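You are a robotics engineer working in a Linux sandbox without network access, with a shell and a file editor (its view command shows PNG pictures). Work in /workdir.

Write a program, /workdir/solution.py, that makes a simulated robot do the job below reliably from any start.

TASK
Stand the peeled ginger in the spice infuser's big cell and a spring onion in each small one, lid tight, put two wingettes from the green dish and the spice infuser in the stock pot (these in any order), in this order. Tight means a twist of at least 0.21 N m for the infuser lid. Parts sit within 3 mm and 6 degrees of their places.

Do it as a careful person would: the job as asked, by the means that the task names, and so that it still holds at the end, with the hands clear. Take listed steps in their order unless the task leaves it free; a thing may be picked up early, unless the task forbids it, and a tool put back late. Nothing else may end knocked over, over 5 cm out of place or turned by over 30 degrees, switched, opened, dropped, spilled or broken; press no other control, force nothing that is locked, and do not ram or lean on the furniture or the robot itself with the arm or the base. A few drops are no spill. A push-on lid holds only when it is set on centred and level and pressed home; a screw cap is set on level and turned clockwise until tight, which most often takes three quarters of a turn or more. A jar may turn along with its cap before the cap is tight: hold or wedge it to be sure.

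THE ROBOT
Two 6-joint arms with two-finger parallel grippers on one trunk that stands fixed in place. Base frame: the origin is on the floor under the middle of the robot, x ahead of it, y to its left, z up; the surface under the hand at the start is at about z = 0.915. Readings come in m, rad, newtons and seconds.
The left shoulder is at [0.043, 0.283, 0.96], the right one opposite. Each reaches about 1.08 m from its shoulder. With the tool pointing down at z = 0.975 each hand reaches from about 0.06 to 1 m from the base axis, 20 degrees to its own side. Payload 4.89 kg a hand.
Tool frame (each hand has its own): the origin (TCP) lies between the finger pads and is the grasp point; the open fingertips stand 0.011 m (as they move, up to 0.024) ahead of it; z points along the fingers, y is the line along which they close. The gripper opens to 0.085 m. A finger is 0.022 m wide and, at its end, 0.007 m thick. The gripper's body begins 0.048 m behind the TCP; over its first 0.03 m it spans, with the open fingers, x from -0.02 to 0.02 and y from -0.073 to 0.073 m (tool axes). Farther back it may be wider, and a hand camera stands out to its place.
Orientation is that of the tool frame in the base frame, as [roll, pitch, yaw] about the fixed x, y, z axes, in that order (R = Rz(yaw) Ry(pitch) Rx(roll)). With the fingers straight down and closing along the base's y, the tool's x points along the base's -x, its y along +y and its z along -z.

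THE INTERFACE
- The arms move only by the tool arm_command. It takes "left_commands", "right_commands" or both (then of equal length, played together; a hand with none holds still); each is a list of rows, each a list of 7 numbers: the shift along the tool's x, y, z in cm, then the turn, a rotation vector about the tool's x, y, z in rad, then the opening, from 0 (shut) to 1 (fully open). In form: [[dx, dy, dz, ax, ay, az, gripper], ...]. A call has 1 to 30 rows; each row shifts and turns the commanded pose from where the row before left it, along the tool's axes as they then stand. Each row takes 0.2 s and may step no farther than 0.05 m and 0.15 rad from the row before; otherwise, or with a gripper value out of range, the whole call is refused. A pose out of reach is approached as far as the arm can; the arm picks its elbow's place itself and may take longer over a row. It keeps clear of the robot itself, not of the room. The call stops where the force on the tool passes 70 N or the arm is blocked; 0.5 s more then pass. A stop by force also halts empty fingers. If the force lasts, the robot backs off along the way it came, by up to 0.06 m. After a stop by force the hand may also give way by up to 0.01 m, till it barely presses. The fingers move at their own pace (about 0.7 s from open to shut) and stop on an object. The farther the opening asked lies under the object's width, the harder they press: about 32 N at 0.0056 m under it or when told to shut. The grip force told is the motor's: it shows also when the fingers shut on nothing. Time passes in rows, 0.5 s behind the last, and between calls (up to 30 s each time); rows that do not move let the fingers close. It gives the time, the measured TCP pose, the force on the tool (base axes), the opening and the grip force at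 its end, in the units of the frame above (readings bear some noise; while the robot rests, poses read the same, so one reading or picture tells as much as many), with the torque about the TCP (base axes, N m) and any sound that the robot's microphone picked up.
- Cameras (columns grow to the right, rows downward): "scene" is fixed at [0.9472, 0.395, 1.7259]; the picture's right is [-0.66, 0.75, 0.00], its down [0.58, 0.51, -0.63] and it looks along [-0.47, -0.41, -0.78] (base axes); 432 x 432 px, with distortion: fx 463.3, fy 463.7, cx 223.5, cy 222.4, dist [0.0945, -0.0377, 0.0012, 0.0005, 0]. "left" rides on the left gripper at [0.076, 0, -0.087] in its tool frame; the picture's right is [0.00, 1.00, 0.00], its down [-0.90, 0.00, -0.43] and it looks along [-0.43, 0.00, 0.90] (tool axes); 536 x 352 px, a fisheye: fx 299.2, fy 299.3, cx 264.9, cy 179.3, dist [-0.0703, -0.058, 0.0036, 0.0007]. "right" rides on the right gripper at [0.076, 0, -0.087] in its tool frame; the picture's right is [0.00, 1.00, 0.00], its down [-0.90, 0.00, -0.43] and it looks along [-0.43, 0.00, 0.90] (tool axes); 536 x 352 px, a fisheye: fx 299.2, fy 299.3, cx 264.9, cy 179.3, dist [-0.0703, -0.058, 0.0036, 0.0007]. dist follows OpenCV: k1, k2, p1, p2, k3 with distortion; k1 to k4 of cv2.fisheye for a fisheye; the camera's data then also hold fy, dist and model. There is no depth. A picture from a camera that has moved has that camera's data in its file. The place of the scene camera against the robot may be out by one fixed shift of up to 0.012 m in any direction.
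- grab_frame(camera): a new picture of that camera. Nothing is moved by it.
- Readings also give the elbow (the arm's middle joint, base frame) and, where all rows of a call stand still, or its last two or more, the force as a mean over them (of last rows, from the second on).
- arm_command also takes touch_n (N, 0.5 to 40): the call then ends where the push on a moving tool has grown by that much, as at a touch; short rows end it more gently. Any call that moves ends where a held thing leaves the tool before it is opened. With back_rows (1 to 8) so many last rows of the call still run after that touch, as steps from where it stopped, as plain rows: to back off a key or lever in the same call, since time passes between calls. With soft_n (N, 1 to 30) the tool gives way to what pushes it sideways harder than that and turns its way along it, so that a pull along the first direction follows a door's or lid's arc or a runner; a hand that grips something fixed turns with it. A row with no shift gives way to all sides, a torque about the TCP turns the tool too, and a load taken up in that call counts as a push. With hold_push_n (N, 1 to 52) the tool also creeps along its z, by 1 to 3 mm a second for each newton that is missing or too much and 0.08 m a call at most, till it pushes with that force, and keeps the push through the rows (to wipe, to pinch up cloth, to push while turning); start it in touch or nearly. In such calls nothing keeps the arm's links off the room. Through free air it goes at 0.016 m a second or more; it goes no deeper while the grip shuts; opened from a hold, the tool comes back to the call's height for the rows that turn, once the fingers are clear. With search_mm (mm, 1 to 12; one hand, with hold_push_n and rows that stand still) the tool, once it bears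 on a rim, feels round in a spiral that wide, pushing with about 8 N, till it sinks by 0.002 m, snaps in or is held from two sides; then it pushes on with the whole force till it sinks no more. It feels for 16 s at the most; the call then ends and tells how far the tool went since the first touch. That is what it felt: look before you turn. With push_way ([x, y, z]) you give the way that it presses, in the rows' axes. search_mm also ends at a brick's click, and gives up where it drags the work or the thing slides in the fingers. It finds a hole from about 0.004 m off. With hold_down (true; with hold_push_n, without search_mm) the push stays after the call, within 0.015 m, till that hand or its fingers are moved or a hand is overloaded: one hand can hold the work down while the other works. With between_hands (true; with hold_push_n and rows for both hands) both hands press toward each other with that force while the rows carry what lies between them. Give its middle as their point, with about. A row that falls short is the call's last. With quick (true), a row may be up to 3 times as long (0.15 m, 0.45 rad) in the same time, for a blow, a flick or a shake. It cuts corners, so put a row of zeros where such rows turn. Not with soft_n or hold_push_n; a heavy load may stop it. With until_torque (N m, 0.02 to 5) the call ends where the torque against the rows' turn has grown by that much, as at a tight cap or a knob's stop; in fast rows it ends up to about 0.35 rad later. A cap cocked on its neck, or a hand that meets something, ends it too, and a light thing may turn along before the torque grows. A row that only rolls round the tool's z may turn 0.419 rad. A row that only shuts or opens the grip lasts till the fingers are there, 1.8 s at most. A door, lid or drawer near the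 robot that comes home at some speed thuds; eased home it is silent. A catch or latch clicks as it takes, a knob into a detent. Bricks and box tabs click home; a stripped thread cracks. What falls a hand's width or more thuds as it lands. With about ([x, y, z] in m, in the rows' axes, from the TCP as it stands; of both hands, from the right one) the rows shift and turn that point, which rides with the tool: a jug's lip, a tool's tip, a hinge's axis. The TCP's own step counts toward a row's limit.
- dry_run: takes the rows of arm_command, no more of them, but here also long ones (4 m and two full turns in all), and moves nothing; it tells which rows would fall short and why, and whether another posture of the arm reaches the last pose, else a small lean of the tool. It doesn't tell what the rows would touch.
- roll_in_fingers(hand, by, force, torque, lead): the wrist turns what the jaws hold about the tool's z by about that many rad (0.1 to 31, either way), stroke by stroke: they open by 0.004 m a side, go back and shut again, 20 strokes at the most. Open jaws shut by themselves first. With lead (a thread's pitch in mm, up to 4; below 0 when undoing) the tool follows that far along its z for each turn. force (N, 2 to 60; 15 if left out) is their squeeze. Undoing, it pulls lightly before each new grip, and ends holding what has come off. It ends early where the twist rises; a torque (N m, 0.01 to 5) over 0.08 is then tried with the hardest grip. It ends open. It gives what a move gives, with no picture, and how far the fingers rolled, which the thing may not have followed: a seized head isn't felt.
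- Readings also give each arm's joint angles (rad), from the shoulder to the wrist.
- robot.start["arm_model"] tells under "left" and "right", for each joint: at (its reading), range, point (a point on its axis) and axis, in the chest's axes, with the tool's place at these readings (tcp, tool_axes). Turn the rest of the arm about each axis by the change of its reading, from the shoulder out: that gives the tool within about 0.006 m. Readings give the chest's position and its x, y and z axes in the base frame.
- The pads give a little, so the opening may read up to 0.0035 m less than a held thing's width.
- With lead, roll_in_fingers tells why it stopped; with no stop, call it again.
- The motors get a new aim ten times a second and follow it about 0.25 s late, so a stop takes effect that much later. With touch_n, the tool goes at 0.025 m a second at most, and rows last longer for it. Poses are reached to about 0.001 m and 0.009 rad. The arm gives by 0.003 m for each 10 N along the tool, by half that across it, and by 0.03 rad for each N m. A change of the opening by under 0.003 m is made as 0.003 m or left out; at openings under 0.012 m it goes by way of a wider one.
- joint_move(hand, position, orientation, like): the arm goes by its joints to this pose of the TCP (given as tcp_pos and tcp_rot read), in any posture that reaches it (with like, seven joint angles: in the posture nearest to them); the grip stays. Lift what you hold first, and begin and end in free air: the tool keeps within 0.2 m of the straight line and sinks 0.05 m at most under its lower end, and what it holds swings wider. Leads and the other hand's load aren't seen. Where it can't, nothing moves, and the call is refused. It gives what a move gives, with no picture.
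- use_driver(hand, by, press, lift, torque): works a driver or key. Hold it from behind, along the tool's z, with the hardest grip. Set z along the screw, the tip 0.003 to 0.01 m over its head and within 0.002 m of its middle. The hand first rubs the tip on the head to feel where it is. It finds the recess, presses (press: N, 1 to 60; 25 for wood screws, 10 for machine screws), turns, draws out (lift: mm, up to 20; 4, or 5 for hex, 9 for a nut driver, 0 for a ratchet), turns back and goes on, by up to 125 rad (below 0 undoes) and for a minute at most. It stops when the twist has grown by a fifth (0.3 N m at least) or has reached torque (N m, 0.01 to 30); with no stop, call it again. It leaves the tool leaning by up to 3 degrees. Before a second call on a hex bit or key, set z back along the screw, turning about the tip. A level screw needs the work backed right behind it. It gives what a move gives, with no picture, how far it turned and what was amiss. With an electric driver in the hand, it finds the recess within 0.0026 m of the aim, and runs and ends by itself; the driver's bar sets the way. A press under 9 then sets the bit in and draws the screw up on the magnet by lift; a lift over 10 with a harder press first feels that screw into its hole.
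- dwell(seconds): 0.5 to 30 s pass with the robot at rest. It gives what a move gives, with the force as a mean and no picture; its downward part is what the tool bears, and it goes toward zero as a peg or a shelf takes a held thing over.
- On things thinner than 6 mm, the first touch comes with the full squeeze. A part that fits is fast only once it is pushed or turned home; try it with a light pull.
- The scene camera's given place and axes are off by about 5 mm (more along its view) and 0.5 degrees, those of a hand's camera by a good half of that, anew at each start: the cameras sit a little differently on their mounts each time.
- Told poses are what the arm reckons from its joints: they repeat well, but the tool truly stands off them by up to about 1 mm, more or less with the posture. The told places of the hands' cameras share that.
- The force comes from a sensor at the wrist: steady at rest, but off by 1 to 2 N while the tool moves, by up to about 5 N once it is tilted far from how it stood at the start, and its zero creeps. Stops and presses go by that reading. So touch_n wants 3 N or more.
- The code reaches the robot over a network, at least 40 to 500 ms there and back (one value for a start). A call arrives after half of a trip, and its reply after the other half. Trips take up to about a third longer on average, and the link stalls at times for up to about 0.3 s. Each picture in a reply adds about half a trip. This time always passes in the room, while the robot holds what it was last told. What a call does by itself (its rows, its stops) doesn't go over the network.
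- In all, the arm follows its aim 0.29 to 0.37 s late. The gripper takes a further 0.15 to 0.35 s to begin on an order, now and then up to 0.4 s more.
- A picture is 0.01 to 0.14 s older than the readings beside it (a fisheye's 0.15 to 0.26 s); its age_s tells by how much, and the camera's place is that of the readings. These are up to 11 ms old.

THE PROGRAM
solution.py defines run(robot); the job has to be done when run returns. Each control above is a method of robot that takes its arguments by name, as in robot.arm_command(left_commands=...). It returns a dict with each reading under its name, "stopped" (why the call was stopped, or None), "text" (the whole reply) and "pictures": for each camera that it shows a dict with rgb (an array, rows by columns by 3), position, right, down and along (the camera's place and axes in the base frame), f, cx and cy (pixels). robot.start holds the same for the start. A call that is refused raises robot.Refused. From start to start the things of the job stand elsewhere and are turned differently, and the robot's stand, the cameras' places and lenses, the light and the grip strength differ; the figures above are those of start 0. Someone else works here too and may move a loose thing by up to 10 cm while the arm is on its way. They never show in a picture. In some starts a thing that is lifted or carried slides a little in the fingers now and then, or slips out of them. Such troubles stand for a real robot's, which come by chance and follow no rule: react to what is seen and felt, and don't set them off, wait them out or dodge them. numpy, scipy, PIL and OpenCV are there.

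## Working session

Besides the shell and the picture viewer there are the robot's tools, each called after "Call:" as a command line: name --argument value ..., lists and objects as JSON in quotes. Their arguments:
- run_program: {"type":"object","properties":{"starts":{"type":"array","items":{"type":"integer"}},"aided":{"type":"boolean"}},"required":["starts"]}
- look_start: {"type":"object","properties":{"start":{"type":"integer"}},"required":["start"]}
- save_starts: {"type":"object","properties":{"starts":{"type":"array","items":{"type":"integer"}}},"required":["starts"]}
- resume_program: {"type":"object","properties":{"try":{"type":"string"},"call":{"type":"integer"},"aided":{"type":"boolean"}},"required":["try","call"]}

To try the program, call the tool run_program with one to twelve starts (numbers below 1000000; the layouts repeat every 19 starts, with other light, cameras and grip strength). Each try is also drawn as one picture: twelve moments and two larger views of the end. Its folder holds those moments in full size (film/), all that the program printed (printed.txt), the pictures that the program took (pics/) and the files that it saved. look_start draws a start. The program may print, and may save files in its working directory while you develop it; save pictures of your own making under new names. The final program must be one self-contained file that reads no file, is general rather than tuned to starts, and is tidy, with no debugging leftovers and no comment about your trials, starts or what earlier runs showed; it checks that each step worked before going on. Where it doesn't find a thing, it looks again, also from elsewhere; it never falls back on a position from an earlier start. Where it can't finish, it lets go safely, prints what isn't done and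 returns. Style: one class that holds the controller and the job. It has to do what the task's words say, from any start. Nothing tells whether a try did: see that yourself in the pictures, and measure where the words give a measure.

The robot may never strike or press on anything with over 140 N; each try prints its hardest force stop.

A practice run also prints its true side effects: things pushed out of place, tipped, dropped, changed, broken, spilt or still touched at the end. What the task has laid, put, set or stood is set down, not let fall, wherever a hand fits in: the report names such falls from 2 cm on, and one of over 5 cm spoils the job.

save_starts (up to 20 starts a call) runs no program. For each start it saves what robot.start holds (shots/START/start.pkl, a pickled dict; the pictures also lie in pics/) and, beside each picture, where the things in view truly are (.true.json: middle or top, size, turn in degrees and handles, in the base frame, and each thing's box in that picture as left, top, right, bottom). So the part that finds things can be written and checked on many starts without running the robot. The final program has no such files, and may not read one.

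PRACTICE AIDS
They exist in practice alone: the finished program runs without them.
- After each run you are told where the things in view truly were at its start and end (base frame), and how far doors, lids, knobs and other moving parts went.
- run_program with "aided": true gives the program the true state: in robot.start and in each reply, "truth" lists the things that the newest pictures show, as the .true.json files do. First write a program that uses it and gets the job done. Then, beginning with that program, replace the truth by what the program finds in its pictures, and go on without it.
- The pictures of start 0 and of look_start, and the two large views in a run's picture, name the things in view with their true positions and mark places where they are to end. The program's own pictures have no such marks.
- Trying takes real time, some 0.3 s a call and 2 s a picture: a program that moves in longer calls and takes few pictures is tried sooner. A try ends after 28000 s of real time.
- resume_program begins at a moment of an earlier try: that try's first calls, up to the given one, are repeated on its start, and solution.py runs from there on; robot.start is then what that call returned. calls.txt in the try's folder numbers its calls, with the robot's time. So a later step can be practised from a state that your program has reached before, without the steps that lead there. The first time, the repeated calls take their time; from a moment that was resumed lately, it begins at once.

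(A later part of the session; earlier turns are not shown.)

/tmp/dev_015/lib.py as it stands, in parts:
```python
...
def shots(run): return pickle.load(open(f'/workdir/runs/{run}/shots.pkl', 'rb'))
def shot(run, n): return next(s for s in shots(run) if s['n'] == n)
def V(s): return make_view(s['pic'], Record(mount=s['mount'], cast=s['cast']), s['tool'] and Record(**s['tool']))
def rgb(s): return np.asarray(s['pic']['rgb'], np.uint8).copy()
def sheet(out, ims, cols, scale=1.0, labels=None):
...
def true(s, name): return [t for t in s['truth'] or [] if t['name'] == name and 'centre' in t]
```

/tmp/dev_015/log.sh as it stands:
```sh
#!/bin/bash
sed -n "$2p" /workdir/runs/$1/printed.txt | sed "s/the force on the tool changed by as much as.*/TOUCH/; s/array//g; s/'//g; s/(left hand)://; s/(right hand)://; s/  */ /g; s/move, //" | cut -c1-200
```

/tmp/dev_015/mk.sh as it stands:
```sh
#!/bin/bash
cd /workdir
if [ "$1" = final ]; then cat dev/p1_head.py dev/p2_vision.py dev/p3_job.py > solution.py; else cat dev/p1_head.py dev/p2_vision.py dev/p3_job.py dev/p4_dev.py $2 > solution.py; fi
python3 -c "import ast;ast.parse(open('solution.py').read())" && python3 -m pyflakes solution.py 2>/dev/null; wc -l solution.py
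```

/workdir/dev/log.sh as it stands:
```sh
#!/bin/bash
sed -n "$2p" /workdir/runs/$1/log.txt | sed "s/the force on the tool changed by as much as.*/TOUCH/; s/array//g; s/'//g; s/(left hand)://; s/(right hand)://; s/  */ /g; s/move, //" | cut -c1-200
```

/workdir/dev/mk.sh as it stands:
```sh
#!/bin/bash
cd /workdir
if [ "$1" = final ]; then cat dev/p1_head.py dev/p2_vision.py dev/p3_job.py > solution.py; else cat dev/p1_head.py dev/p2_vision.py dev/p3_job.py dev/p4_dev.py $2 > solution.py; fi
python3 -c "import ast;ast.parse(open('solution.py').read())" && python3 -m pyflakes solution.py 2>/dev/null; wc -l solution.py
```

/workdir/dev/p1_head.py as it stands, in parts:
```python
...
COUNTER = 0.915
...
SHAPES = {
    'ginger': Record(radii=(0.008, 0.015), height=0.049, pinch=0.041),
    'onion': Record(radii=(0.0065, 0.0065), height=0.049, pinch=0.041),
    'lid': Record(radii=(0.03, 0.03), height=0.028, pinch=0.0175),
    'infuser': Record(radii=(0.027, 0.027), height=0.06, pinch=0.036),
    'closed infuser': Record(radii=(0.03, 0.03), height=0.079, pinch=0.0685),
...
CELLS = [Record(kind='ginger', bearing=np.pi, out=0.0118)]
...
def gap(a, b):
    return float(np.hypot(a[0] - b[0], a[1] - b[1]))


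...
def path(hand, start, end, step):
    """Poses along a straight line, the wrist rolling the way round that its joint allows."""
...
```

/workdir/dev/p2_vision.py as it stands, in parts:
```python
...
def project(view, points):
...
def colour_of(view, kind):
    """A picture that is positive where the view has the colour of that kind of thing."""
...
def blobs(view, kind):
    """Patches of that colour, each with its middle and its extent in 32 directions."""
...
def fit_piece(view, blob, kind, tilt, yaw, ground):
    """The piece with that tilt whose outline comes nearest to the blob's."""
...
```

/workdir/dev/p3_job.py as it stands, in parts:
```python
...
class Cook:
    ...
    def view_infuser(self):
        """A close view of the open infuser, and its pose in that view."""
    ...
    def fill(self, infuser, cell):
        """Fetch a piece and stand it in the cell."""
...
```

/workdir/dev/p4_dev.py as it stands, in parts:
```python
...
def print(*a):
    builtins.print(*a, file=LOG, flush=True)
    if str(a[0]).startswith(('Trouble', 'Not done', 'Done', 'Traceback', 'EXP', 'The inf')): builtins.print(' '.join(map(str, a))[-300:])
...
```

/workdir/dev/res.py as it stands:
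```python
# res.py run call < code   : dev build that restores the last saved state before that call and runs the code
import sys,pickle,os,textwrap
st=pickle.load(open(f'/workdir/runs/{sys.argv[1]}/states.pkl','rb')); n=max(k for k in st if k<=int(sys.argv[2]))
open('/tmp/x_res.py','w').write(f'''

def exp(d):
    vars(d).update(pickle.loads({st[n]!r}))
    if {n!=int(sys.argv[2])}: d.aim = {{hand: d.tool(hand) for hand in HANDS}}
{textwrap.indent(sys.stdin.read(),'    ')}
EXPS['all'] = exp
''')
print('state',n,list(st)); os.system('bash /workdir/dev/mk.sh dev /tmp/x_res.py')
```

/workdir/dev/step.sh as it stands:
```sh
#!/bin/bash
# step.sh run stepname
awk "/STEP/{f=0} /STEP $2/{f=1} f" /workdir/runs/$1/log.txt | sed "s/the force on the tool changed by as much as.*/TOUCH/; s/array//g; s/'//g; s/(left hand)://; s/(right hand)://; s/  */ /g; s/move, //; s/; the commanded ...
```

Call:
run_program --starts '[96,97,99,100,101,104,106,107,109,111]' --aided true

```text
start 96: the program ran to its end; ended at 603 s after 235 calls; force stops 0; side effects: none; picture: runs/018_start96/film.png
truly, at the start (base frame, m): spice infuser middle [0.64, -0.098, 0.945], turned 24.0 degrees; peeled ginger piece middle [0.623, 0.054, 0.947], turned -6.0 degrees; spring onion piece middle [0.545, 0.064, 0.947], turned -96.0 degrees; spring onion piece middle [0.54, 0.015, 0.947], turned -96.0 degrees; spring onion piece middle [0.603, 0.004, 0.947], turned -96.0 degrees; infuser lid middle [0.559, 0.148, 0.937], turned -11.0 degrees; wingette middle [0.724, 0.115, 0.931], turned -94.0 degrees; wingette middle [0.788, 0.116, 0.931], turned -86.0 degrees; small white board middle [0.585, 0.078, 0.919], turned -96.0 degrees; trivet middle [0.67, 0.29, 0.924],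 turned -90.0 degrees; green dish middle [0.756, 0.115, 0.921], turned -90.0 degrees; salt canister lid middle [0.838, -0.023, 1.06], turned -28.0 degrees; stock pot middle [0.73, -0.317, 1.003], turned -90.0 degrees; chicken wing middle [0.683, -0.354, 0.94]
truly, at the end (base frame, m): infuser lid middle [0.658, -0.306, 0.985], turned -31.0 degrees; wingette middle [0.743, -0.306, 0.95], turned 175.0 degrees; chicken wing middle [0.687, -0.361, 0.94]; top left drawers drawer middle [0.498, 0.415, 0.784], slid to 0.0 (shut 0.0, open 0.475); trivet middle [0.67, 0.29, 0.924], turned -90.0 degrees; pot holder middle [0.673, 0.518, 0.918], its own corners [[0.584, 0.611, 0.919], [0.579, 0.434, 0.918], [0.756, 0.427, 0.919], [0.762, 0.604, 0.918]], 100% lying open; stock pot middle [0.73, -0.317, 1.003], turned -90.0 degrees; top pantry drawers pan drawer middle [0.497, -0.53, 0.782], slid to 0.0 (shut 0.0, open 0.475); chicken wing middle [0.628, -0.682, 0.937]
truly, parts that move: top pantry drawers pan drawer slides from 0 (shut) to 475 (open) mm: 0 at the start, 0 to 0 on the way, 0 at the end; top left drawers drawer slides from 0 (shut) to 475 (open) mm: 0 at the start, 0 to 0 on the way, 0 at the end; left rear knob turns from 180 (shut) to 0 (open) degrees: 180 at the start, 180 to 180 on the way, 180 at the end; left front knob turns from 180 (shut) to 0 (open) degrees: 180 at the start, 180 to 180 on the way, 180 at the end; timer start button slides from 0 (shut) to 4 (open) mm: -0 at the start, -0 to -0 on the way, -0 at the end
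Done.

start 97: the program ran to its end; ended at 599 s after 248 calls; force stops 0; side effects: none; picture: runs/018_start97/film.png
truly, at the start (base frame, m): spice infuser middle [0.668, 0.026, 0.945], turned 166.0 degrees; peeled ginger piece middle [0.593, 0.09, 0.947], turned -1.0 degrees; spring onion piece middle [0.515, 0.093, 0.947], turned -91.0 degrees; spring onion piece middle [0.514, 0.043, 0.947], turned -91.0 degrees; spring onion piece middle [0.578, 0.038, 0.947], turned -91.0 degrees; infuser lid middle [0.539, 0.147, 0.937], turned 91.0 degrees; wingette middle [0.678, 0.168, 0.931], turned -94.0 degrees; wingette middle [0.742, 0.168, 0.931], turned -86.0 degrees; small white board middle [0.553, 0.11, 0.919], turned -91.0 degrees; stock pot middle [0.68, -0.267, 1.003], turned -90.0 degrees; chicken wing middle [0.633, -0.304, 0.94]
truly, at the end (base frame, m): wingette middle [0.66, -0.257, 0.947], turned 84.0 degrees; chicken wing middle [0.621, -0.31, 0.94]; trivet middle [0.62, 0.34, 0.924], turned -90.0 degrees; chicken wing middle [0.636, -0.528, 0.938]; stock pot middle [0.68, -0.267, 1.003], turned -90.0 degrees; chicken wing middle [0.578, -0.632, 0.937]; foam meat tray middle [0.623, -0.581, 0.938], turned -97.0 degrees; pot holder middle [0.623, 0.568, 0.918], its own corners [[0.534, 0.661, 0.919], [0.529, 0.484, 0.918], [0.706, 0.477, 0.919], [0.712, 0.654, 0.918]], 100% lying open; top pantry drawers pan drawer middle [0.447, -0.48, 0.782], slid to 0.0 (shut 0.0, open 0.475); soaked meat pad middle [0.622, -0.583, 0.922], its own corners [[0.566, -0.441, 0.921], [0.529, -0.697, 0.921], [0.669, -0.72, 0.928], [0.708, -0.468, 0.925]], 100% lying open; chicken wing middle [0.692, -0.544, 0.943]; small white board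 middle [0.553, 0.11, 0.919], turned -91.0 degrees; chicken wing middle [0.655, -0.636, 0.938]
truly, parts that move: top pantry drawers pan drawer slides from 0 (shut) to 475 (open) mm: 0 at the start, 0 to 0 on the way, 0 at the end; top left drawers drawer slides from 0 (shut) to 475 (open) mm: 0 at the start, 0 to 0 on the way, 0 at the end; left rear knob turns from 180 (shut) to 0 (open) degrees: 180 at the start, 180 to 180 on the way, 180 at the end; left front knob turns from 180 (shut) to 0 (open) degrees: 180 at the start, 180 to 180 on the way, 180 at the end
Trouble: stopped in row 12 (left hand): the held thing left the tool; the commanded pose is now the measured one.
Done.

start 99: the program ran to its end; ended at 607 s after 251 calls; force stops 0; side effects: none; picture: runs/018_start99/film.png
truly, at the start (base frame, m): spice infuser middle [0.454, -0.002, 0.945], turned -179.0 degrees; peeled ginger piece middle [0.6, 0.105, 0.947], turned 0.0 degrees; spring onion piece middle [0.522, 0.107, 0.947], turned -90.0 degrees; spring onion piece middle [0.522, 0.057, 0.947], turned -90.0 degrees; spring onion piece middle [0.586, 0.053, 0.947], turned -90.0 degrees; infuser lid middle [0.56, 0.178, 0.937], turned -90.0 degrees; wingette middle [0.742, 0.168, 0.931], turned -86.0 degrees; wingette middle [0.678, 0.168, 0.931], turned -94.0 degrees; trivet middle [0.62, 0.34, 0.924], turned -90.0 degrees; small white board middle [0.56, 0.125, 0.919], turned -90.0 degrees; green dish middle [0.71, 0.168, 0.921], turned -90.0 degrees; stock pot middle [0.68, -0.267, 1.003], turned -90.0 degrees; salt canister lid middle [0.789, 0.027, 1.06], turned -28.0 degrees; pot holder middle [0.623, 0.568, 0.918], its own corners [[0.534, 0.661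, 0.919], [0.529, 0.484, 0.918], [0.706, 0.477, 0.919], [0.712, 0.654, 0.918]], 100% lying open; ginger root middle [0.82, 0.32, 0.929], turned -70.0 degrees; chicken wing middle [0.739, -0.261, 0.936]
truly, at the end (base frame, m): infuser lid middle [0.606, -0.25, 0.985], turned -38.0 degrees; wingette middle [0.673, -0.245, 0.944], turned -145.0 degrees; trivet middle [0.62, 0.34, 0.924], turned -90.0 degrees; chicken wing middle [0.636, -0.528, 0.938]; chicken wing middle [0.578, -0.632, 0.937]; stock pot middle [0.68, -0.267, 1.003], turned -90.0 degrees; foam meat tray middle [0.623, -0.581, 0.938], turned -97.0 degrees; top pantry drawers pan drawer middle [0.447, -0.48, 0.782], slid to 0.0 (shut 0.0, open 0.475); pot holder middle [0.623, 0.568, 0.918], its own corners [[0.534, 0.661, 0.919], [0.529, 0.484, 0.918], [0.706, 0.477, 0.919], [0.712, 0.654, 0.918]], 100% lying open; soaked meat pad middle [0.622, -0.583, 0.922], its own corners [[0.566, -0.441, 0.921], [0.529, -0.697, 0.921], [0.669, -0.72, 0.928], [0.708, -0.468, 0.925]], 100% lying open; small white board middle [0.56, 0.125, 0.919], turned -90.0 degrees; chicken wing middle [0.692, -0.544, 0.943]; chicken wing middle [0.655, -0.637, 0.938]
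truly, parts that move: left rear knob turns from 180 (shut) to 0 (open) degrees: 180 at the start, 180 to 180 on the way, 180 at the end; left front knob turns from 180 (shut) to 0 (open) degrees: 180 at the start, 180 to 180 on the way, 180 at the end; top pantry drawers pan drawer slides from 0 (shut) to 475 (open) mm: 0 at the start, 0 to 0 on the way, 0 at the end
Trouble: stopped in row 18 (left hand): the held thing left the tool; the commanded pose is now the measured one.
Done.

start 100: the program ran to its end; ended at 581 s after 248 calls; force stops 0; side effects: none; picture: runs/018_start100/film.png
truly, at the start (base frame, m): spice infuser middle [0.567, -0.054, 0.945], turned 107.0 degrees; peeled ginger piece middle [0.65, 0.105, 0.947], turned 0.0 degrees; spring onion piece middle [0.572, 0.107, 0.947], turned -90.0 degrees; spring onion piece middle [0.572, 0.057, 0.947], turned -90.0 degrees; spring onion piece middle [0.636, 0.053, 0.947], turned -90.0 degrees; infuser lid middle [0.61, 0.178, 0.937], turned -90.0 degrees; wingette middle [0.728, 0.168, 0.931], turned -94.0 degrees; wingette middle [0.792, 0.168, 0.931], turned -86.0 degrees; small white board middle [0.61, 0.125, 0.919], turned -90.0 degrees; trivet middle [0.67, 0.34, 0.924], turned -90.0 degrees; stock pot middle [0.721, -0.253, 1.003], turned -90.0 degrees; chicken wing middle [0.675, -0.29, 0.94]; green dish middle [0.76, 0.168, 0.921], turned -90.0 degrees; salt canister lid middle [0.839, 0.027, 1.06], turned -28.0 degrees
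truly, at the end (base frame, m): infuser lid middle [0.649, -0.239, 0.985], turned -120.0 degrees; wingette middle [0.73, -0.236, 0.949], turned -175.0 degrees; trivet middle [0.67, 0.34, 0.924], turned -90.0 degrees; chicken wing middle [0.676, -0.296, 0.94]; top left drawers drawer middle [0.498, 0.465, 0.784], slid to 0.0 (shut 0.0, open 0.475); top pantry drawers pan drawer middle [0.497, -0.48, 0.782], slid to 0.0 (shut 0.0, open 0.475); chicken wing middle [0.686, -0.528, 0.938]; chicken wing middle [0.628, -0.632, 0.937]; foam meat tray middle [0.673, -0.581, 0.938], turned -97.0 degrees; stock pot middle [0.721, -0.253, 1.003], turned -90.0 degrees; pot holder middle [0.673, 0.568, 0.918], its own corners [[0.584, 0.661, 0.919], [0.579, 0.484, 0.918], [0.756, 0.477, 0.919], [0.762, 0.654, 0.918]], 100% lying open; soaked meat pad middle [0.672, -0.583, 0.922], its own corners [[0.616, -0.441, 0.921], [0.579, -0.697, 0.921], [0.719, -0.72, 0.928], [0.758, -0.468, 0.925]], 100% lying open; small white board middle [0.61, 0.125, 0.919], turned -90.0 degrees
truly, parts that move: left rear knob turns from 180 (shut) to 0 (open) degrees: 180 at the start, 180 to 180 on the way, 180 at the end; left front knob turns from 180 (shut) to 0 (open) degrees: 180 at the start, 180 to 180 on the way, 180 at the end; top pantry drawers pan drawer slides from 0 (shut) to 475 (open) mm: 0 at the start, 0 to 0 on the way, 0 at the end; top left drawers drawer slides from 0 (shut) to 475 (open) mm: 0 at the start, 0 to 0 on the way, 0 at the end
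Trouble: stopped in row 12 (left hand): the held thing left the tool; the commanded pose is now the measured one.
Done.

start 101: the program ran to its end; ended at 572 s after 240 calls; force stops 0; side effects: none; picture: runs/018_start101/film.png
truly, at the start (base frame, m): spice infuser middle [0.68, 0.006, 0.945], turned 79.0 degrees; peeled ginger piece middle [0.75, 0.155, 0.947], turned 0.0 degrees; spring onion piece middle [0.672, 0.157, 0.947], turned -90.0 degrees; spring onion piece middle [0.672, 0.107, 0.947], turned -90.0 degrees; spring onion piece middle [0.736, 0.103, 0.947], turned -90.0 degrees; infuser lid middle [0.736, 0.241, 0.937], turned 138.0 degrees; wingette middle [0.903, 0.219, 0.931], turned -82.0 degrees; wingette middle [0.839, 0.214, 0.931], turned -90.0 degrees; chicken wing middle [0.783, -0.254, 0.94]; stock pot middle [0.83, -0.217, 1.003], turned -90.0 degrees; small white board middle [0.71, 0.175, 0.919], turned -90.0 degrees; trivet middle [0.77, 0.39, 0.924], turned -90.0 degrees
truly, at the end (base frame, m): wingette middle [0.816, -0.191, 0.949], turned -130.0 degrees; top pantry drawers pan drawer middle [0.597, -0.43, 0.782], slid to 0.0 (shut 0.0, open 0.475)
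truly, parts that move: top pantry drawers pan drawer slides from 0 (shut) to 475 (open) mm: 0 at the start, 0 to 0 on the way, 0 at the end; left rear knob turns from 180 (shut) to 0 (open) degrees: 180 at the start, 180 to 180 on the way, 180 at the end; left front knob turns from 180 (shut) to 0 (open) degrees: 180 at the start, 180 to 180 on the way, 180 at the end
Done.

start 104: the program ran to its end; ended at 266 s after 134 calls; force stops 0; side effects: none; picture: runs/018_start104/film.png
truly, at the start (base frame, m): spice infuser middle [0.621, 0.072, 0.945], turned -108.0 degrees; peeled ginger piece middle [0.8, 0.155, 0.947], turned 0.0 degrees; spring onion piece middle [0.722, 0.157, 0.947], turned -90.0 degrees; spring onion piece middle [0.722, 0.107, 0.947], turned -90.0 degrees; spring onion piece middle [0.786, 0.103, 0.947], turned -90.0 degrees; infuser lid middle [0.714, 0.24, 0.937], turned -155.0 degrees; wingette middle [0.942, 0.218, 0.931], turned -86.0 degrees; wingette middle [0.878, 0.218, 0.931], turned -94.0 degrees; small white board middle [0.76, 0.175, 0.919], turned -90.0 degrees
truly, at the end (base frame, m): spice infuser middle [0.566, 0.0, 0.945], turned 0.0 degrees; peeled ginger piece middle [0.587, 0.039, 0.939], turned 15.0 degrees; spring onion piece middle [0.722, 0.157, 0.947], turned -90.0 degrees; spring onion piece middle [0.722, 0.107, 0.947], turned -90.0 degrees; spring onion piece middle [0.786, 0.103, 0.947], turned -90.0 degrees; infuser lid middle [0.714, 0.24, 0.937], turned -155.0 degrees; wingette middle [0.942, 0.218, 0.931], turned -86.0 degrees; wingette middle [0.878, 0.218, 0.931], turned -94.0 degrees
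truly, parts that move: left rear knob turns from 180 (shut) to 0 (open) degrees: 180 at the start, 180 to 180 on the way, 180 at the end
Trouble: stopped in row 20 (left hand): the held thing left the tool; the commanded pose is now the measured one.
Trouble: stopped in row 6 (left hand): the held thing left the tool; the commanded pose is now the measured one.
Trouble: the left hand cannot get at the ginger.
Trouble: the left hand cannot get at the ginger.
Trouble: the left hand cannot get at the ginger.
Trouble: the left hand cannot get at the ginger.
Trouble: the left hand cannot get at the ginger.
Trouble: the left hand cannot get at the ginger.
Not done: filling the infuser, putting the lid on, tightening the lid, putting the infuser in the pot, putting the wingettes in the pot

start 106: the program ran to its end; ended at 838 s after 354 calls; force stops 0; side effects: none; picture: runs/018_start106/film.png
truly, at the start (base frame, m): spice infuser middle [0.697, 0.106, 0.945], turned -54.0 degrees; peeled ginger piece middle [0.8, 0.255, 0.947], turned 0.0 degrees; spring onion piece middle [0.722, 0.257, 0.947], turned -90.0 degrees; spring onion piece middle [0.722, 0.207, 0.947], turned -90.0 degrees; spring onion piece middle [0.786, 0.203, 0.947], turned -90.0 degrees; infuser lid middle [0.706, 0.329, 0.937], turned -36.0 degrees; wingette middle [0.883, 0.315, 0.931], turned -92.0 degrees; wingette middle [0.947, 0.318, 0.931], turned -84.0 degrees; small white board middle [0.76, 0.275, 0.919], turned -90.0 degrees; trivet middle [0.82, 0.49, 0.924], turned -90.0 degrees
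truly, at the end (base frame, m): infuser lid middle [0.885, -0.109, 0.985], turned -131.0 degrees; wingette middle [0.746, 0.234, 0.934], turned -133.0 degrees
Trouble: there is no room for the wingette in the pot.
Trouble: there is no room for the wingette in the pot.
Trouble: there is no room for the wingette in the pot.
Trouble: there is no room for the wingette in the pot.
Trouble: there is no room for the wingette in the pot.
Trouble: there is no room for the wingette in the pot.
Trouble: there is no room for the wingette in the pot.
Trouble: there is no room for the wingette in the pot.
Not done: putting the wingettes in the pot

start 107: the program ran to its end; ended at 920 s after 587 calls; force stops 0; side effects: none; picture: runs/018_start107/film.png
truly, at the start (base frame, m): spice infuser middle [0.63, 0.045, 0.945], turned 166.0 degrees; peeled ginger piece middle [0.8, 0.155, 0.947], turned 0.0 degrees; spring onion piece middle [0.722, 0.157, 0.947], turned -90.0 degrees; spring onion piece middle [0.722, 0.107, 0.947], turned -90.0 degrees; spring onion piece middle [0.786, 0.103, 0.947], turned -90.0 degrees; infuser lid middle [0.76, 0.228, 0.937], turned -90.0 degrees; wingette middle [0.948, 0.214, 0.931], turned -87.0 degrees; wingette middle [0.884, 0.214, 0.931], turned -95.0 degrees; small white board middle [0.76, 0.175, 0.919], turned -90.0 degrees; trivet middle [0.82, 0.39, 0.924], turned -90.0 degrees
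truly, at the end (base frame, m): spice infuser middle [0.567, 0.0, 0.945], turned 7.0 degrees; peeled ginger piece middle [0.52, 0.032, 0.923], turned 46.0 degrees; spring onion piece middle [0.722, 0.157, 0.947], turned -90.0 degrees; spring onion piece middle [0.722, 0.107, 0.947], turned -90.0 degrees; spring onion piece middle [0.786, 0.103, 0.947], turned -90.0 degrees; infuser lid middle [0.76, 0.228, 0.937], turned -90.0 degrees; wingette middle [0.948, 0.214, 0.931], turned -87.0 degrees; wingette middle [0.884, 0.214, 0.931], turned -95.0 degrees
truly, parts that move: left rear knob turns from 180 (shut) to 0 (open) degrees: 180 at the start, 180 to 180 on the way, 180 at the end
Trouble: stopped in row 21 (left hand): the held thing left the tool; the commanded pose is now the measured one.
Trouble: the ginger does not stay in one place.
Trouble: the ginger does not stay in one place.
Trouble: the ginger does not stay in one place.
Trouble: the ginger does not stay in one place.
Trouble: the ginger does not stay in one place.
Trouble: the ginger does not stay in one place.
Trouble: the ginger does not stay in one place.
Not done: filling the infuser, putting the lid on, tightening the lid, putting the infuser in the pot, putting the wingettes in the pot

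start 109: the program ran to its end; ended at 674 s after 272 calls; force stops 0; side effects: none; picture: runs/018_start109/film.png
truly, at the start (base frame, m): spice infuser middle [0.784, 0.014, 0.945], turned 163.0 degrees; peeled ginger piece middle [0.676, 0.1, 0.947], turned 7.0 degrees; spring onion piece middle [0.599, 0.092, 0.947], turned -83.0 degrees; spring onion piece middle [0.605, 0.042, 0.947], turned -83.0 degrees; spring onion piece middle [0.669, 0.046, 0.947], turned -83.0 degrees; infuser lid middle [0.623, 0.196, 0.937], turned -84.0 degrees; wingette middle [0.794, 0.166, 0.931], turned -93.0 degrees; wingette middle [0.858, 0.166, 0.931], turned -85.0 degrees; small white board middle [0.634, 0.114, 0.919], turned -83.0 degrees; chicken wing middle [0.733, -0.304, 0.94]; stock pot middle [0.78, -0.267, 1.003], turned -90.0 degrees
truly, at the end (base frame, m): wingette middle [0.77, -0.243, 0.946], turned -122.0 degrees; top left drawers drawer middle [0.548, 0.465, 0.784], slid to 0.0 (shut 0.0, open 0.475); top pantry drawers pan drawer middle [0.547, -0.48, 0.782], slid to 0.0 (shut 0.0, open 0.475); trivet middle [0.72, 0.34, 0.924], turned -90.0 degrees; chicken wing middle [0.729, -0.306, 0.94]
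truly, parts that move: top pantry drawers pan drawer slides from 0 (shut) to 475 (open) mm: 0 at the start, 0 to 0 on the way, 0 at the end; top left drawers drawer slides from 0 (shut) to 475 (open) mm: 0 at the start, 0 to 0 on the way, 0 at the end; left rear knob turns from 180 (shut) to 0 (open) degrees: 180 at the start, 180 to 180 on the way, 180 at the end; left front knob turns from 180 (shut) to 0 (open) degrees: 180 at the start, 180 to 180 on the way, 180 at the end
Trouble: stopped in row 21 (left hand): the held thing left the tool; the commanded pose is now the measured one.
Done.

start 111: the program ran to its end; ended at 562 s after 233 calls; force stops 0; side effects: none; picture: runs/018_start111/film.png
truly, at the start (base frame, m): spice infuser middle [0.607, 0.064, 0.945], turned 111.0 degrees; peeled ginger piece middle [0.8, 0.105, 0.947], turned 0.0 degrees; spring onion piece middle [0.722, 0.107, 0.947], turned -90.0 degrees; spring onion piece middle [0.722, 0.057, 0.947], turned -90.0 degrees; spring onion piece middle [0.786, 0.053, 0.947], turned -90.0 degrees; infuser lid middle [0.76, 0.178, 0.937], turned -90.0 degrees; wingette middle [0.942, 0.168, 0.931], turned -86.0 degrees; wingette middle [0.878, 0.168, 0.931], turned -94.0 degrees
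truly, at the end (base frame, m): infuser lid middle [0.929, -0.21, 0.985], turned -179.0 degrees; wingette middle [0.857, -0.252, 0.946], turned 21.0 degrees
truly, parts that move: left rear knob turns from 180 (shut) to 0 (open) degrees: 180 at the start, 180 to 180 on the way, 180 at the end; top left drawers drawer slides from 0 (shut) to 475 (open) mm: 0 at the start, 0 to 0 on the way, 0 at the end; left front knob turns from 180 (shut) to 0 (open) degrees: 180 at the start, 180 to 180 on the way, 180 at the end
Done.
```

```bash
cd /workdir; for r in runs/018_*; do echo "$r $(grep GINGER $r/log.txt | tail -n +2 | sed 's/ *GINGER//; s/\] \[.*/]/; s/\. */ /g; s/  */ /g' | tail -4 | tr '\n' ';')"; done; for r in 104 107; do bash dev/step.sh 018_start$r fill_infuser | head -32 | grep -v "cells\|spot inf"; done
```

```text
runs/018_start100  64 [-11 0 15 -1 1 0 ]; 65 [-11 0 -2 -1 0 0 ]; 182 [-9 0 -1 0 0 0 ];
runs/018_start101  63 [-12 0 15 0 2 0 ]; 64 [-13 0 -2 -1 0 0 ];
runs/018_start104 
runs/018_start106  62 [-11 0 19 -1 0 0 ]; 63 [-11 0 16 -1 0 0 ]; 64 [-11 0 -2 -2 0 0 ];
runs/018_start107 
runs/018_start109  64 [-11 0 15 -2 0 0 ]; 65 [-13 1 -2 -5 0 0 ]; 131 [-13 1 -2 0 0 0 ];
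runs/018_start111  63 [-11 0 14 -1 2 0 ]; 64 [-11 0 -2 -1 0 0 ];
runs/018_start96  62 [-12 0 14 0 1 0 ]; 63 [-12 0 -2 0 0 0 ];
runs/018_start97  63 [-11 0 14 -3 0 0 ]; 64 [-11 0 -2 -1 0 0 ];
runs/018_start99  62 [-11 1 15 -3 1 0 ]; 63 [-11 1 -2 -3 0 0 ]; 113 [-11 1 -2 2 0 0 ];
[50 98s] STEP fill_infuser
[53 102s] choose plan_grasp left [.7992 .1552 .988 ] 1.5799418129401852 [. .] cost .19 gap .0372 .0s
[56 109s] spot ginger [.7996 .1551] yaw 0 {misfit: .0005} err [-.4 .1] true z .947 yaw .0 tilt 0
[56 109s] choose plan_grasp left [.7996 .1551 .988 ] 1.5749234708071267 [. .] cost .0 gap .0372 .0s
[57 114s] left [lower] 21 {touch_n: 4} off [-.5 -.2 -.9] z .9871 F [.1 -.1 .4] w .0399 .1 
[58 116s] left [set_fingers] 1 {} off [-.4 -.2 -.7] z .9871 F [-.1 -.2 .0] w .0156 10.0 
 TEXT 59 [heard: thud]
[59 121s] left [go] 21 {} off [ .2 .7 14.3] z 1.0634 F [-.1 .6 -.3] w .0112 .1 row 20 the held thing left the tool
Trouble: stopped in row 20 the held thing left the tool
[60 123s] left [set_fingers] 1 {} off [-.1 -.1 -.2] z 1.0632 F [-.2 .3 -.9] w .0272 .0 
[61 124s] left [rise] 1 {} off [-.1 -.1 -.1] z 1.0633 F [-.1 .5 -.3] w .0272 .1 
[64 126s] spot ginger [.5877 .0418] yaw 3 {misfit: .0007} err [-.3 -.2] true z .939 yaw -1.0 tilt 0
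[68 136s] choose plan_grasp left [.5877 .0418 .98 ] 1.6146522203210434 [. .] cost .19 gap .0011 .0s
[71 142s] spot ginger [.5887 .0431] yaw 10 {misfit: .0013} err [.7 1.1] true z .939 yaw -1.0 tilt 0
[71 142s] choose plan_grasp left [.5879 .0478 .9808] 1.7453471779273357 [ .0347 -.197 ] cost 1.23 gap .0005 .0s
[72 148s] left [lower] 19 {touch_n: 4} off [ .1 .4 -.6] z .9802 F [-.2 -.2 -.1] w .0405 .3 
[73 150s] left [set_fingers] 1 {} off [ .2 .3 -.5] z .9802 F [-.1 -.1 .2] w .0168 13.2 
[73 150s] choose set_down left [ .5668 -.0852 .9802] 1.5707963267948966 [-.  -.2] cost .92 gap .0487 .0s
[74 152s] left [go] 16 {} off [ 20.9 133.6 43.9] z 1.0461 F [.0 -.3 -.8] w .0124 .1 row 6 the held thing left the tool
Trouble: stopped in row 6 the held thing left the tool
[75 153s] left [set_fingers] 1 {} off [.1 . .2] z 1.0463 F [-.2 .1 -.4] w .0284 .1 
[76 154s] left [rise] 1 {} off [-. . -.2] z 1.0498 F [-.1 -.2 -1.0] w .0284 .1 
[79 157s] spot ginger None
[86 172s] spot ginger None
[89 176s] spot ginger [.5868 .0403] yaw 25 {misfit: .0007} err [-.2 1.3] true z .939 yaw 15.0 tilt 0
[89 176s] choose plan_grasp left None .0s
[50 101s] STEP fill_infuser
[53 104s] choose plan_grasp left [.8005 .1562 .988 ] 1.5946838088375235 [. .] cost .19 gap .037 .0s
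[56 110s] spot ginger [.8006 .1559] yaw 1 {misfit: .0005} err [.6 .9] true z .947 yaw .0 tilt 0
[56 110s] choose plan_grasp left [.8006 .1559 .988 ] 1.5952049505005585 [. .] cost .0 gap .0367 .0s
[57 116s] left [lower] 21 {touch_n: 4} off [ .5 -.3 -1.1] z .9869 F [-.4 .1 .2] w .04 .1 
[58 118s] left [set_fingers] 1 {} off [ .5 -.3 -.9] z .9869 F [.3 .2 .4] w .0156 16.1 
[59 123s] left [go] 21 {} off [ . -.2 -.1] z 1.0488 F [.3 .3 .2] w .012 .0 row 21 the held thing left the tool
Trouble: stopped in row 21 the held thing left the tool
[60 124s] left [set_fingers] 1 {} off [. . .] z 1.0488 F [.4 .2 .2] w .0284 .1 
[61 125s] left [rise] 1 {} off [ .1 .1 -.1] z 1.0499 F [.2 .3 -.5] w .0284 .1 
[64 128s] spot ginger [.5209 .033 ] yaw -52 tilt 1.57 {misfit: .0006} err [.9 1. ] true z .923 yaw 46.0 tilt 90
[68 138s] choose plan_grasp left [.5005 .0589 .9413] 2.235733214650079 [ .4846 -.6181] cost 4.96 gap .0406 .0s
[71 146s] spot ginger None
[74 151s] spot ginger None
[77 154s] spot ginger None
[80 158s] spot ginger [.5204 .0336] yaw -53 tilt 1.57 {misfit: .001} err [.4 1.6] true z .923 yaw 46.0 tilt 90
[80 158s] choose plan_grasp left [.5006 .06  .9413] 2.212024861252048 [ .4698 -.6294] cost 4.79 gap .0408 .0s
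[83 163s] spot ginger None
[86 167s] spot ginger None
[89 171s] spot ginger None
[92 175s] spot ginger [.5202 .0334] yaw -54 tilt 1.57 {misfit: .0011} err [.2 1.4] true z .923 yaw 46.0 tilt 90
[92 175s] choose plan_grasp left [.5007 .06  .9413] 2.203781538829694 [ .4646 -.6332] cost 4.79 gap .0405 .0s
[95 180s] spot ginger None
[98 184s] spot ginger None
[101 188s] spot ginger None
[104 192s] spot ginger [.5203 .0337] yaw -53 tilt 1.57 {misfit: .0011} err [.3 1.7] true z .923 yaw 46.0 tilt 90
[104 192s] choose plan_grasp left [.5006 .0602 .9413] 2.2085457789666907 [ .4676 -.631 ] cost 4.79 gap .0408 .0s
[107 196s] spot ginger None
```

```bash
cd /workdir && cat > dev/slides.py <<'EOF'
exec(open('/workdir/dev/lib.py').read())
import re,collections
N={'ginger':('peeled ginger piece',0.0245),'onion':('spring onion piece',0.0245),'lid':('infuser lid',0.014),'closed infuser':('spice infuser',0.03),'wingette':('wingette',0.011)}
R=collections.defaultdict(list); outs=collections.Counter()
for d in sorted(sum([glob.glob('runs/%s*'%a) for a in sys.argv[1:]],[])):
    for s in shots(os.path.basename(d)):
        if s['load'] and s['load']['kind'] in N:
            l=Record(**s['load']); t=Record(**s['tool']); name,h=N[l.kind]
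            want=t.position+t.axes@(l.foot+l.axes[:,2]*h); T=true(s,name)
            if T:
                T=min(T,key=lambda x:np.linalg.norm(x['centre']-want)); R[l.kind].append((round((want[2]-T['centre'][2])*1000),T['tilt'],d[5:8]+'/'+d[14:]))
    p=d+('/log.txt' if os.path.exists(d+'/log.txt') else '/printed.txt'); last=None
    for line in open(p):
        m=re.search(r'spot (ginger|onion|lid|wingette|closed infuser)',line)
        if m: last=m[1]
        if line.startswith('Trouble') and ('left the tool' in line or 'slipped' in line): outs[last]+=1; print(d[5:8]+'/'+d[14:],last,end='; ')
print()
for k,v in R.items(): print(k,len(v),'out',outs[k],[x for x in v if abs(x[0])>2])
EOF
python3 dev/slides.py 014 015 016 018; grep -h -A1 "choose set_down left" runs/018*/log.txt runs/016*/log.txt | grep -o "touch_n': 3} off \[.*\] z [0-9.]*" | awk '{print $NF}' | sort | cut -c1-5 | uniq -c | tr '\n' ' '
```

```text
016/28 ginger; 016/28 lid; 016/31 lid; 016/33 onion; 018/100 onion; 018/104 ginger; 018/104 ginger; 018/107 ginger; 018/109 lid; 018/97 onion; 018/99 lid; 
ginger 35 out 4 [(3, 0, '014/0')]
onion 105 out 3 [(-8, 1, '018/109')]
lid 35 out 4 [(7, 0, '015/25')]
wingette 31 out 0 []
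closed infuser 20 out 0 []
      5 0.948      11 0.949      10 0.950       2 0.951       3 0.952       1 0.953       1 0.954       2 0.956       1 0.957       1 0.962       2 0.963       1 0.970      13 0.971       4 0.972       1 0.975       1 0.980 
```

```bash
cd /workdir && python3 dev/res.py 018_start107 50 <<'EOF'
SHAPES['ginger'].pinch = SHAPES['onion'].pinch = 0.029
v,inf=d.view_infuser()
try: d.fill(inf,CELLS[0]); d.view_infuser()
except RuntimeError as e: print('EXP',e)
EOF
```

```text
1551 solution.py
state 50 [0, 10, 35, 50, 584]
```

Call:
resume_program --try "018_start107" --call 50 --aided true

```text
start 107: the program ran to its end; ended at 140 s after 19 calls; force stops 0; side effects: none; picture: runs/019_start107/film.png
truly, at the start (base frame, m): spice infuser middle [0.63, 0.045, 0.945], turned 166.0 degrees; peeled ginger piece middle [0.8, 0.155, 0.947], turned 0.0 degrees; spring onion piece middle [0.722, 0.157, 0.947], turned -90.0 degrees; spring onion piece middle [0.722, 0.107, 0.947], turned -90.0 degrees; spring onion piece middle [0.786, 0.103, 0.947], turned -90.0 degrees; infuser lid middle [0.76, 0.228, 0.937], turned -90.0 degrees; wingette middle [0.948, 0.214, 0.931], turned -87.0 degrees; wingette middle [0.884, 0.214, 0.931], turned -95.0 degrees; small white board middle [0.76, 0.175, 0.919], turned -90.0 degrees; trivet middle [0.82, 0.39, 0.924], turned -90.0 degrees
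truly, at the end (base frame, m): spice infuser middle [0.566, -0.001, 0.945], turned 7.0 degrees; peeled ginger piece middle [0.556, -0.001, 0.943], turned 6.0 degrees; spring onion piece middle [0.722, 0.157, 0.947], turned -90.0 degrees; spring onion piece middle [0.722, 0.107, 0.947], turned -90.0 degrees; spring onion piece middle [0.786, 0.103, 0.947], turned -90.0 degrees; infuser lid middle [0.76, 0.228, 0.937], turned -90.0 degrees; wingette middle [0.948, 0.214, 0.931], turned -87.0 degrees; wingette middle [0.884, 0.214, 0.931], turned -95.0 degrees; small white board middle [0.76, 0.175, 0.919], turned -90.0 degrees; stock pot middle [0.876, -0.205, 1.003], turned -90.0 degrees; green dish middle [0.916, 0.214, 0.921], turned -91.0 degrees; salt canister lid middle [0.989, 0.077, 1.06], turned -28.0 degrees; red salt canister middle [0.989, 0.077, 0.989], turned -28.0 degrees; chicken wing middle [0.936, -0.199, 0.936]; trivet middle [0.82, 0.39, 0.924], turned -90.0 degrees
truly, parts that move: left rear knob turns from 180 (shut) to 0 (open) degrees: 180 at the start, 180 to 180 on the way, 180 at the end
```

```bash
cd /workdir && bash dev/log.sh 019_start107 1,30 | cut -c1-150; python3 dev/slides.py 019; grep -h "lower_into\|put_in_pot\|stow_inf" runs/018_start106/log.txt | head -0; bash dev/step.sh 018_start106 stow_infuser; bash dev/step.sh 018_start106 stow_wingettes | head -24
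```

```text
[3 104s] spot infuser (([0.5682, 0.0006]), yaw, 7, tilt, 0.0, {rim: 0.9725, dividers: 0.8521}, err [1.2 0.6] true z 0.945 yaw 7.0 tilt 0)
 cells [None, None, None, None]
[3 104s] choose plan_grasp left (([0.8005, 0.1562, 0.976 ]), (1.5946838088375235, ([0., 0.])), cost, 0.19, gap, 0.0339) 0.0s
[6 110s] spot ginger (([0.8006, 0.1557]), yaw, 1, tilt, 0.0, {misfit: 0.0005}, err [0.6 0.7] true z 0.947 yaw 0.0 tilt 0)
[6 110s] choose plan_grasp left (([0.8006, 0.1557, 0.976 ]), (1.5813409696399219, ([0., 0.])), cost, 0.0, gap, 0.0341) 0.0s
[7 116s] left [lower] 23 {touch_n: 4} off [-0.1 -0.5 -1.1] z 0.9749 F [-0.1, 0.0, 0.0] Mz 0.01 w 0.04 0.0 
[8 118s] left [set_fingers] 1 {} off [-0.1 -0.4 -0.9] z 0.9749 F [-0.1, -0.2, -0.1] Mz 0.01 w 0.016 16.5 
 GINGER 9 [-11. 22. 62. 0. 0. 0.] [0.567, 0.0, 0.945]
[11 124s] spot infuser (([0.568 , 0.0006]), yaw, 7, tilt, 0.0, {rim: 0.8656, dividers: 0.8784}, err [1. 0.6] true z 0.945 yaw 7.0 tilt 0)
[11 124s] seat foot [ 3.25 0. 51.9 ]
 GINGER 12 [-11. 0. 25. 0. 0. 0.] [0.567, 0.0, 0.945]
[12 131s] left [seat] 26 {touch_n: 3} off [ 0.3 0.2 -0.1] z 0.9999 F [0.1, 0.0, 1.1] Mz 0.01 w 0.016 15.3 
 GINGER 13 [-10. 1. -2. -1. 0. 0.] [0.566, -0.001, 0.945]
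[13 132s] left [set_fingers] 1 {} off [ 0.3 0.2 -0.1] z 0.9999 F [0.5, -0.3, 0.2] Mz 0.02 w 0.028 0.1 
[17 138s] spot infuser (([0.5677, 0.0005]), yaw, 6, tilt, 0.0, {rim: 0.9748, dividers: 0.8078}, err [1.7 1.5] true z 0.945 yaw 7.0 tilt 0)
 cells [(1.7, 1, 0.69), None, None, None]

ginger 1 out 0 [(3, 0, '019/107')]
[164 345s] STEP stow_infuser
[167 348s] choose stow_infuser right [ .8802 -.1134 1.0131] -2.617993877991495 [.1732 .1 ] cost 15.84 gap .0294 .0s
[167 348s] choose plan_grasp right [ .5669 -.0041 1.0081] -2.0943951023931957 [.1  .1732] cost 1.24 gap .1319 .0s
[170 354s] spot closed infuser [ .5692 -.0014] yaw 0 {} err [ .2 -.4] true z .945 yaw -32.0 tilt 0
[170 354s] choose plan_grasp right [ .5668 -.0055 1.0081] -2.0943951023931957 [.1  .1732] cost 1.2 gap .1317 .0s
[171 359s] right [lower] 20 {touch_n: 4} off [-.2 -.3 -.6] z 1.0075 F [.0 .2 .3] w .0461 .1 
[172 362s] right [set_fingers] 1 {} off [-.3 -.3 -.4] z 1.0076 F [-.4 .4 .7] w .0215 37.2 
[172 362s] choose put_in_pot right [ .8819 -.1151 1.0126] -2.0943951023931957 [.1  .1732] cost 15.75 gap .0284 .0s
[177 377s] right [lower_into_pot] 31 {touch_n: 6} off [ .3 1.1 -.3] z 1.0723 F [-.3 .1 -1.7] w .0215 37.0 
[179 385s] right [lower] 35 {touch_n: 4} off [.3 .8 5.7] z 1.0133 F [.0 .3 .3] w .0215 36.7 row 5 TOUCH
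[180 387s] right [set_fingers] 1 {} off [.3 .6 . ] z 1.0133 F [-.1 .1 .2] w .0331 .2 
[184 395s] STEP stow_wingettes
[185 397s] right [go] 1 {} off [-.5 .2 -.6] z 1.2067 F [-.6 .3 -.1] w .0847 .0 
[191 408s] spot wingette [.9458 .3193] yaw -82 {score: .7708} err [-1.2 1.3] true z .931 yaw -84.0 tilt 0
[191 408s] choose plan_grasp left [.944  .319  .9467] 1.710422666954443 [.0792 .0111] cost .54 gap .0084 .0s
[194 412s] spot wingette [.9448 .3203] yaw -82 {score: .799} err [-2.2 2.3] true z .931 yaw -84.0 tilt 0
[194 412s] choose plan_grasp left [.943  .32  .9467] 1.710422666954443 [.0792 .0111] cost .48 gap .0073 .0s
[195 417s] left [lower] 20 {touch_n: 4} off [ .3 1.3 -.3] z .9464 F [.4 .5 .6] w .0505 .1 
[196 419s] left [set_fingers] 1 {} off [ .2 1. -.1] z .9466 F [.7 .4 1.4] w .0319 9.0 
[196 419s] choose set_down left [.7387 .234  .9496] .7853981633974483 [ .0566 -.0566] cost 3.17 gap .1039 .0s
[198 426s] left [lower] 13 {touch_n: 3} off [.7 .4 5.8] z .9494 F [.8 .5 1.5] w .0319 9.4 row 12 TOUCH
[199 427s] left [set_fingers] 1 {} off [.5 .3 . ] z .9494 F [.8 .6 .9] w .0481 .0 
[201 433s] choose plan_grasp right [.7337 .2264 .9497] .7853981633974483 [.2828 .2828] cost 2.52 gap .0699 .1s
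[202 438s] SHORT right [.7497 .2382 .9905] [.7467 .2394 .992 ]
[204 439s] spot wingette [.738  .2347] yaw 42 {score: .4851} err [. 3.7] true z .934 yaw -138.0 tilt 0
[204 439s] choose plan_grasp right [.7314 .2287 .9497] .7330382858376185 [.2973 .2677] cost 2.41 gap .0758 .1s
[205 444s] right [lower] 19 {touch_n: 4} off [ 2.9 -.4 -.8] z .9489 F [-.5 .1 .2] w .0499 .0 
[206 446s] right [set_fingers] 1 {} off [ 2.2 -.4 .2] z .9498 F [-.4 .1 2.6] w .0328 10.5 
[206 446s] choose put_in_pot right None .3s
Trouble: there is no room for the wingette in the pot.
[207 452s] choose set_down right [.7337 .2264 .9498] .7853981633974482 [.2828 .2828] cost 2.91 gap .07 .0s
[209 457s] right [lower] 15 {touch_n: 3} off [ 1.2 -.5 6.1] z .9499 F [-.4 .1 1.1] w .0328 10.0 row 14 TOUCH
[210 458s] right [set_fingers] 1 {} off [ .9 -.3 . ] z .9499 F [-.3 .4 .4] w .0484 .1 
[215 471s] choose plan_grasp right [.7337 .2264 .9497] .7853981633974483 [.2828 .2828] cost 2.68 gap .0701 .1s
[215 471s] choose plan_grasp right [.7337 .2264 .9497] .7853981633974483 [.2828 .2828] cost 2.68 gap .0701 .1s
```

```bash
cd /workdir && cat > /tmp/l.py <<'EOF'
exec(open('/workdir/dev/lib.py').read())
ims=[];L=[]
for run,n in (('107',64),('107',71),('107',74),('107',77),('104',79),('104',86)):
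    s=shot('018_start'+run,n); v=V(s); G=true(s,'peeled ginger piece')[0]
    c=np.int32(project(v,np.array(G['centre']))); h=60 if n==71 else 30
    for b in blobs(v,'ginger'):
        if gap(b.middle,c)<50: print(run,n,b.whole,[(round(t,1),round(fit_piece(v,b,'ginger',t,y,lambda xy:COUNTER).misfit*1000,1)) for t,y in product((0,np.pi/2),(0,1.,2.))])
    crop=lambda a:cv2.resize(a[c[1]-h:c[1]+h,c[0]-h:c[0]+h],(240,240),interpolation=cv2.INTER_CUBIC)
    im=crop(rgb(s)); m=crop(np.minimum(colour_of(v,'ginger'),v.clear-.1))>0
    cv2.drawContours(im,cv2.findContours(np.uint8(m),cv2.RETR_LIST,cv2.CHAIN_APPROX_NONE)[0],-1,(0,120,255),1); ims.append(im); L.append(f'{run} {n}')
sheet('/tmp/s.png',ims,6,1,L)
EOF
python3 /tmp/l.py
```

```text
107 64 True [(0, 4.0), (0, 4.0), (0, 4.0), (1.6, 0.6), (1.6, 0.6), (1.6, 0.6)]
107 71 True [(0, 6.2), (0, 6.2), (0, 6.1), (1.6, 6.0), (1.6, 6.0), (1.6, 6.0)]
107 74 True [(0, 5.1), (0, 5.1), (0, 5.1), (1.6, 2.2), (1.6, 7.5), (1.6, 2.2)]
107 77 True [(0, 6.4), (0, 6.4), (0, 6.4), (1.6, 2.4), (1.6, 2.5), (1.6, 2.4)]
104 79 True [(0, 1.9), (0, 1.9), (0, 1.9), (1.6, 5.9), (1.6, 3.5), (1.6, 4.1)]
```

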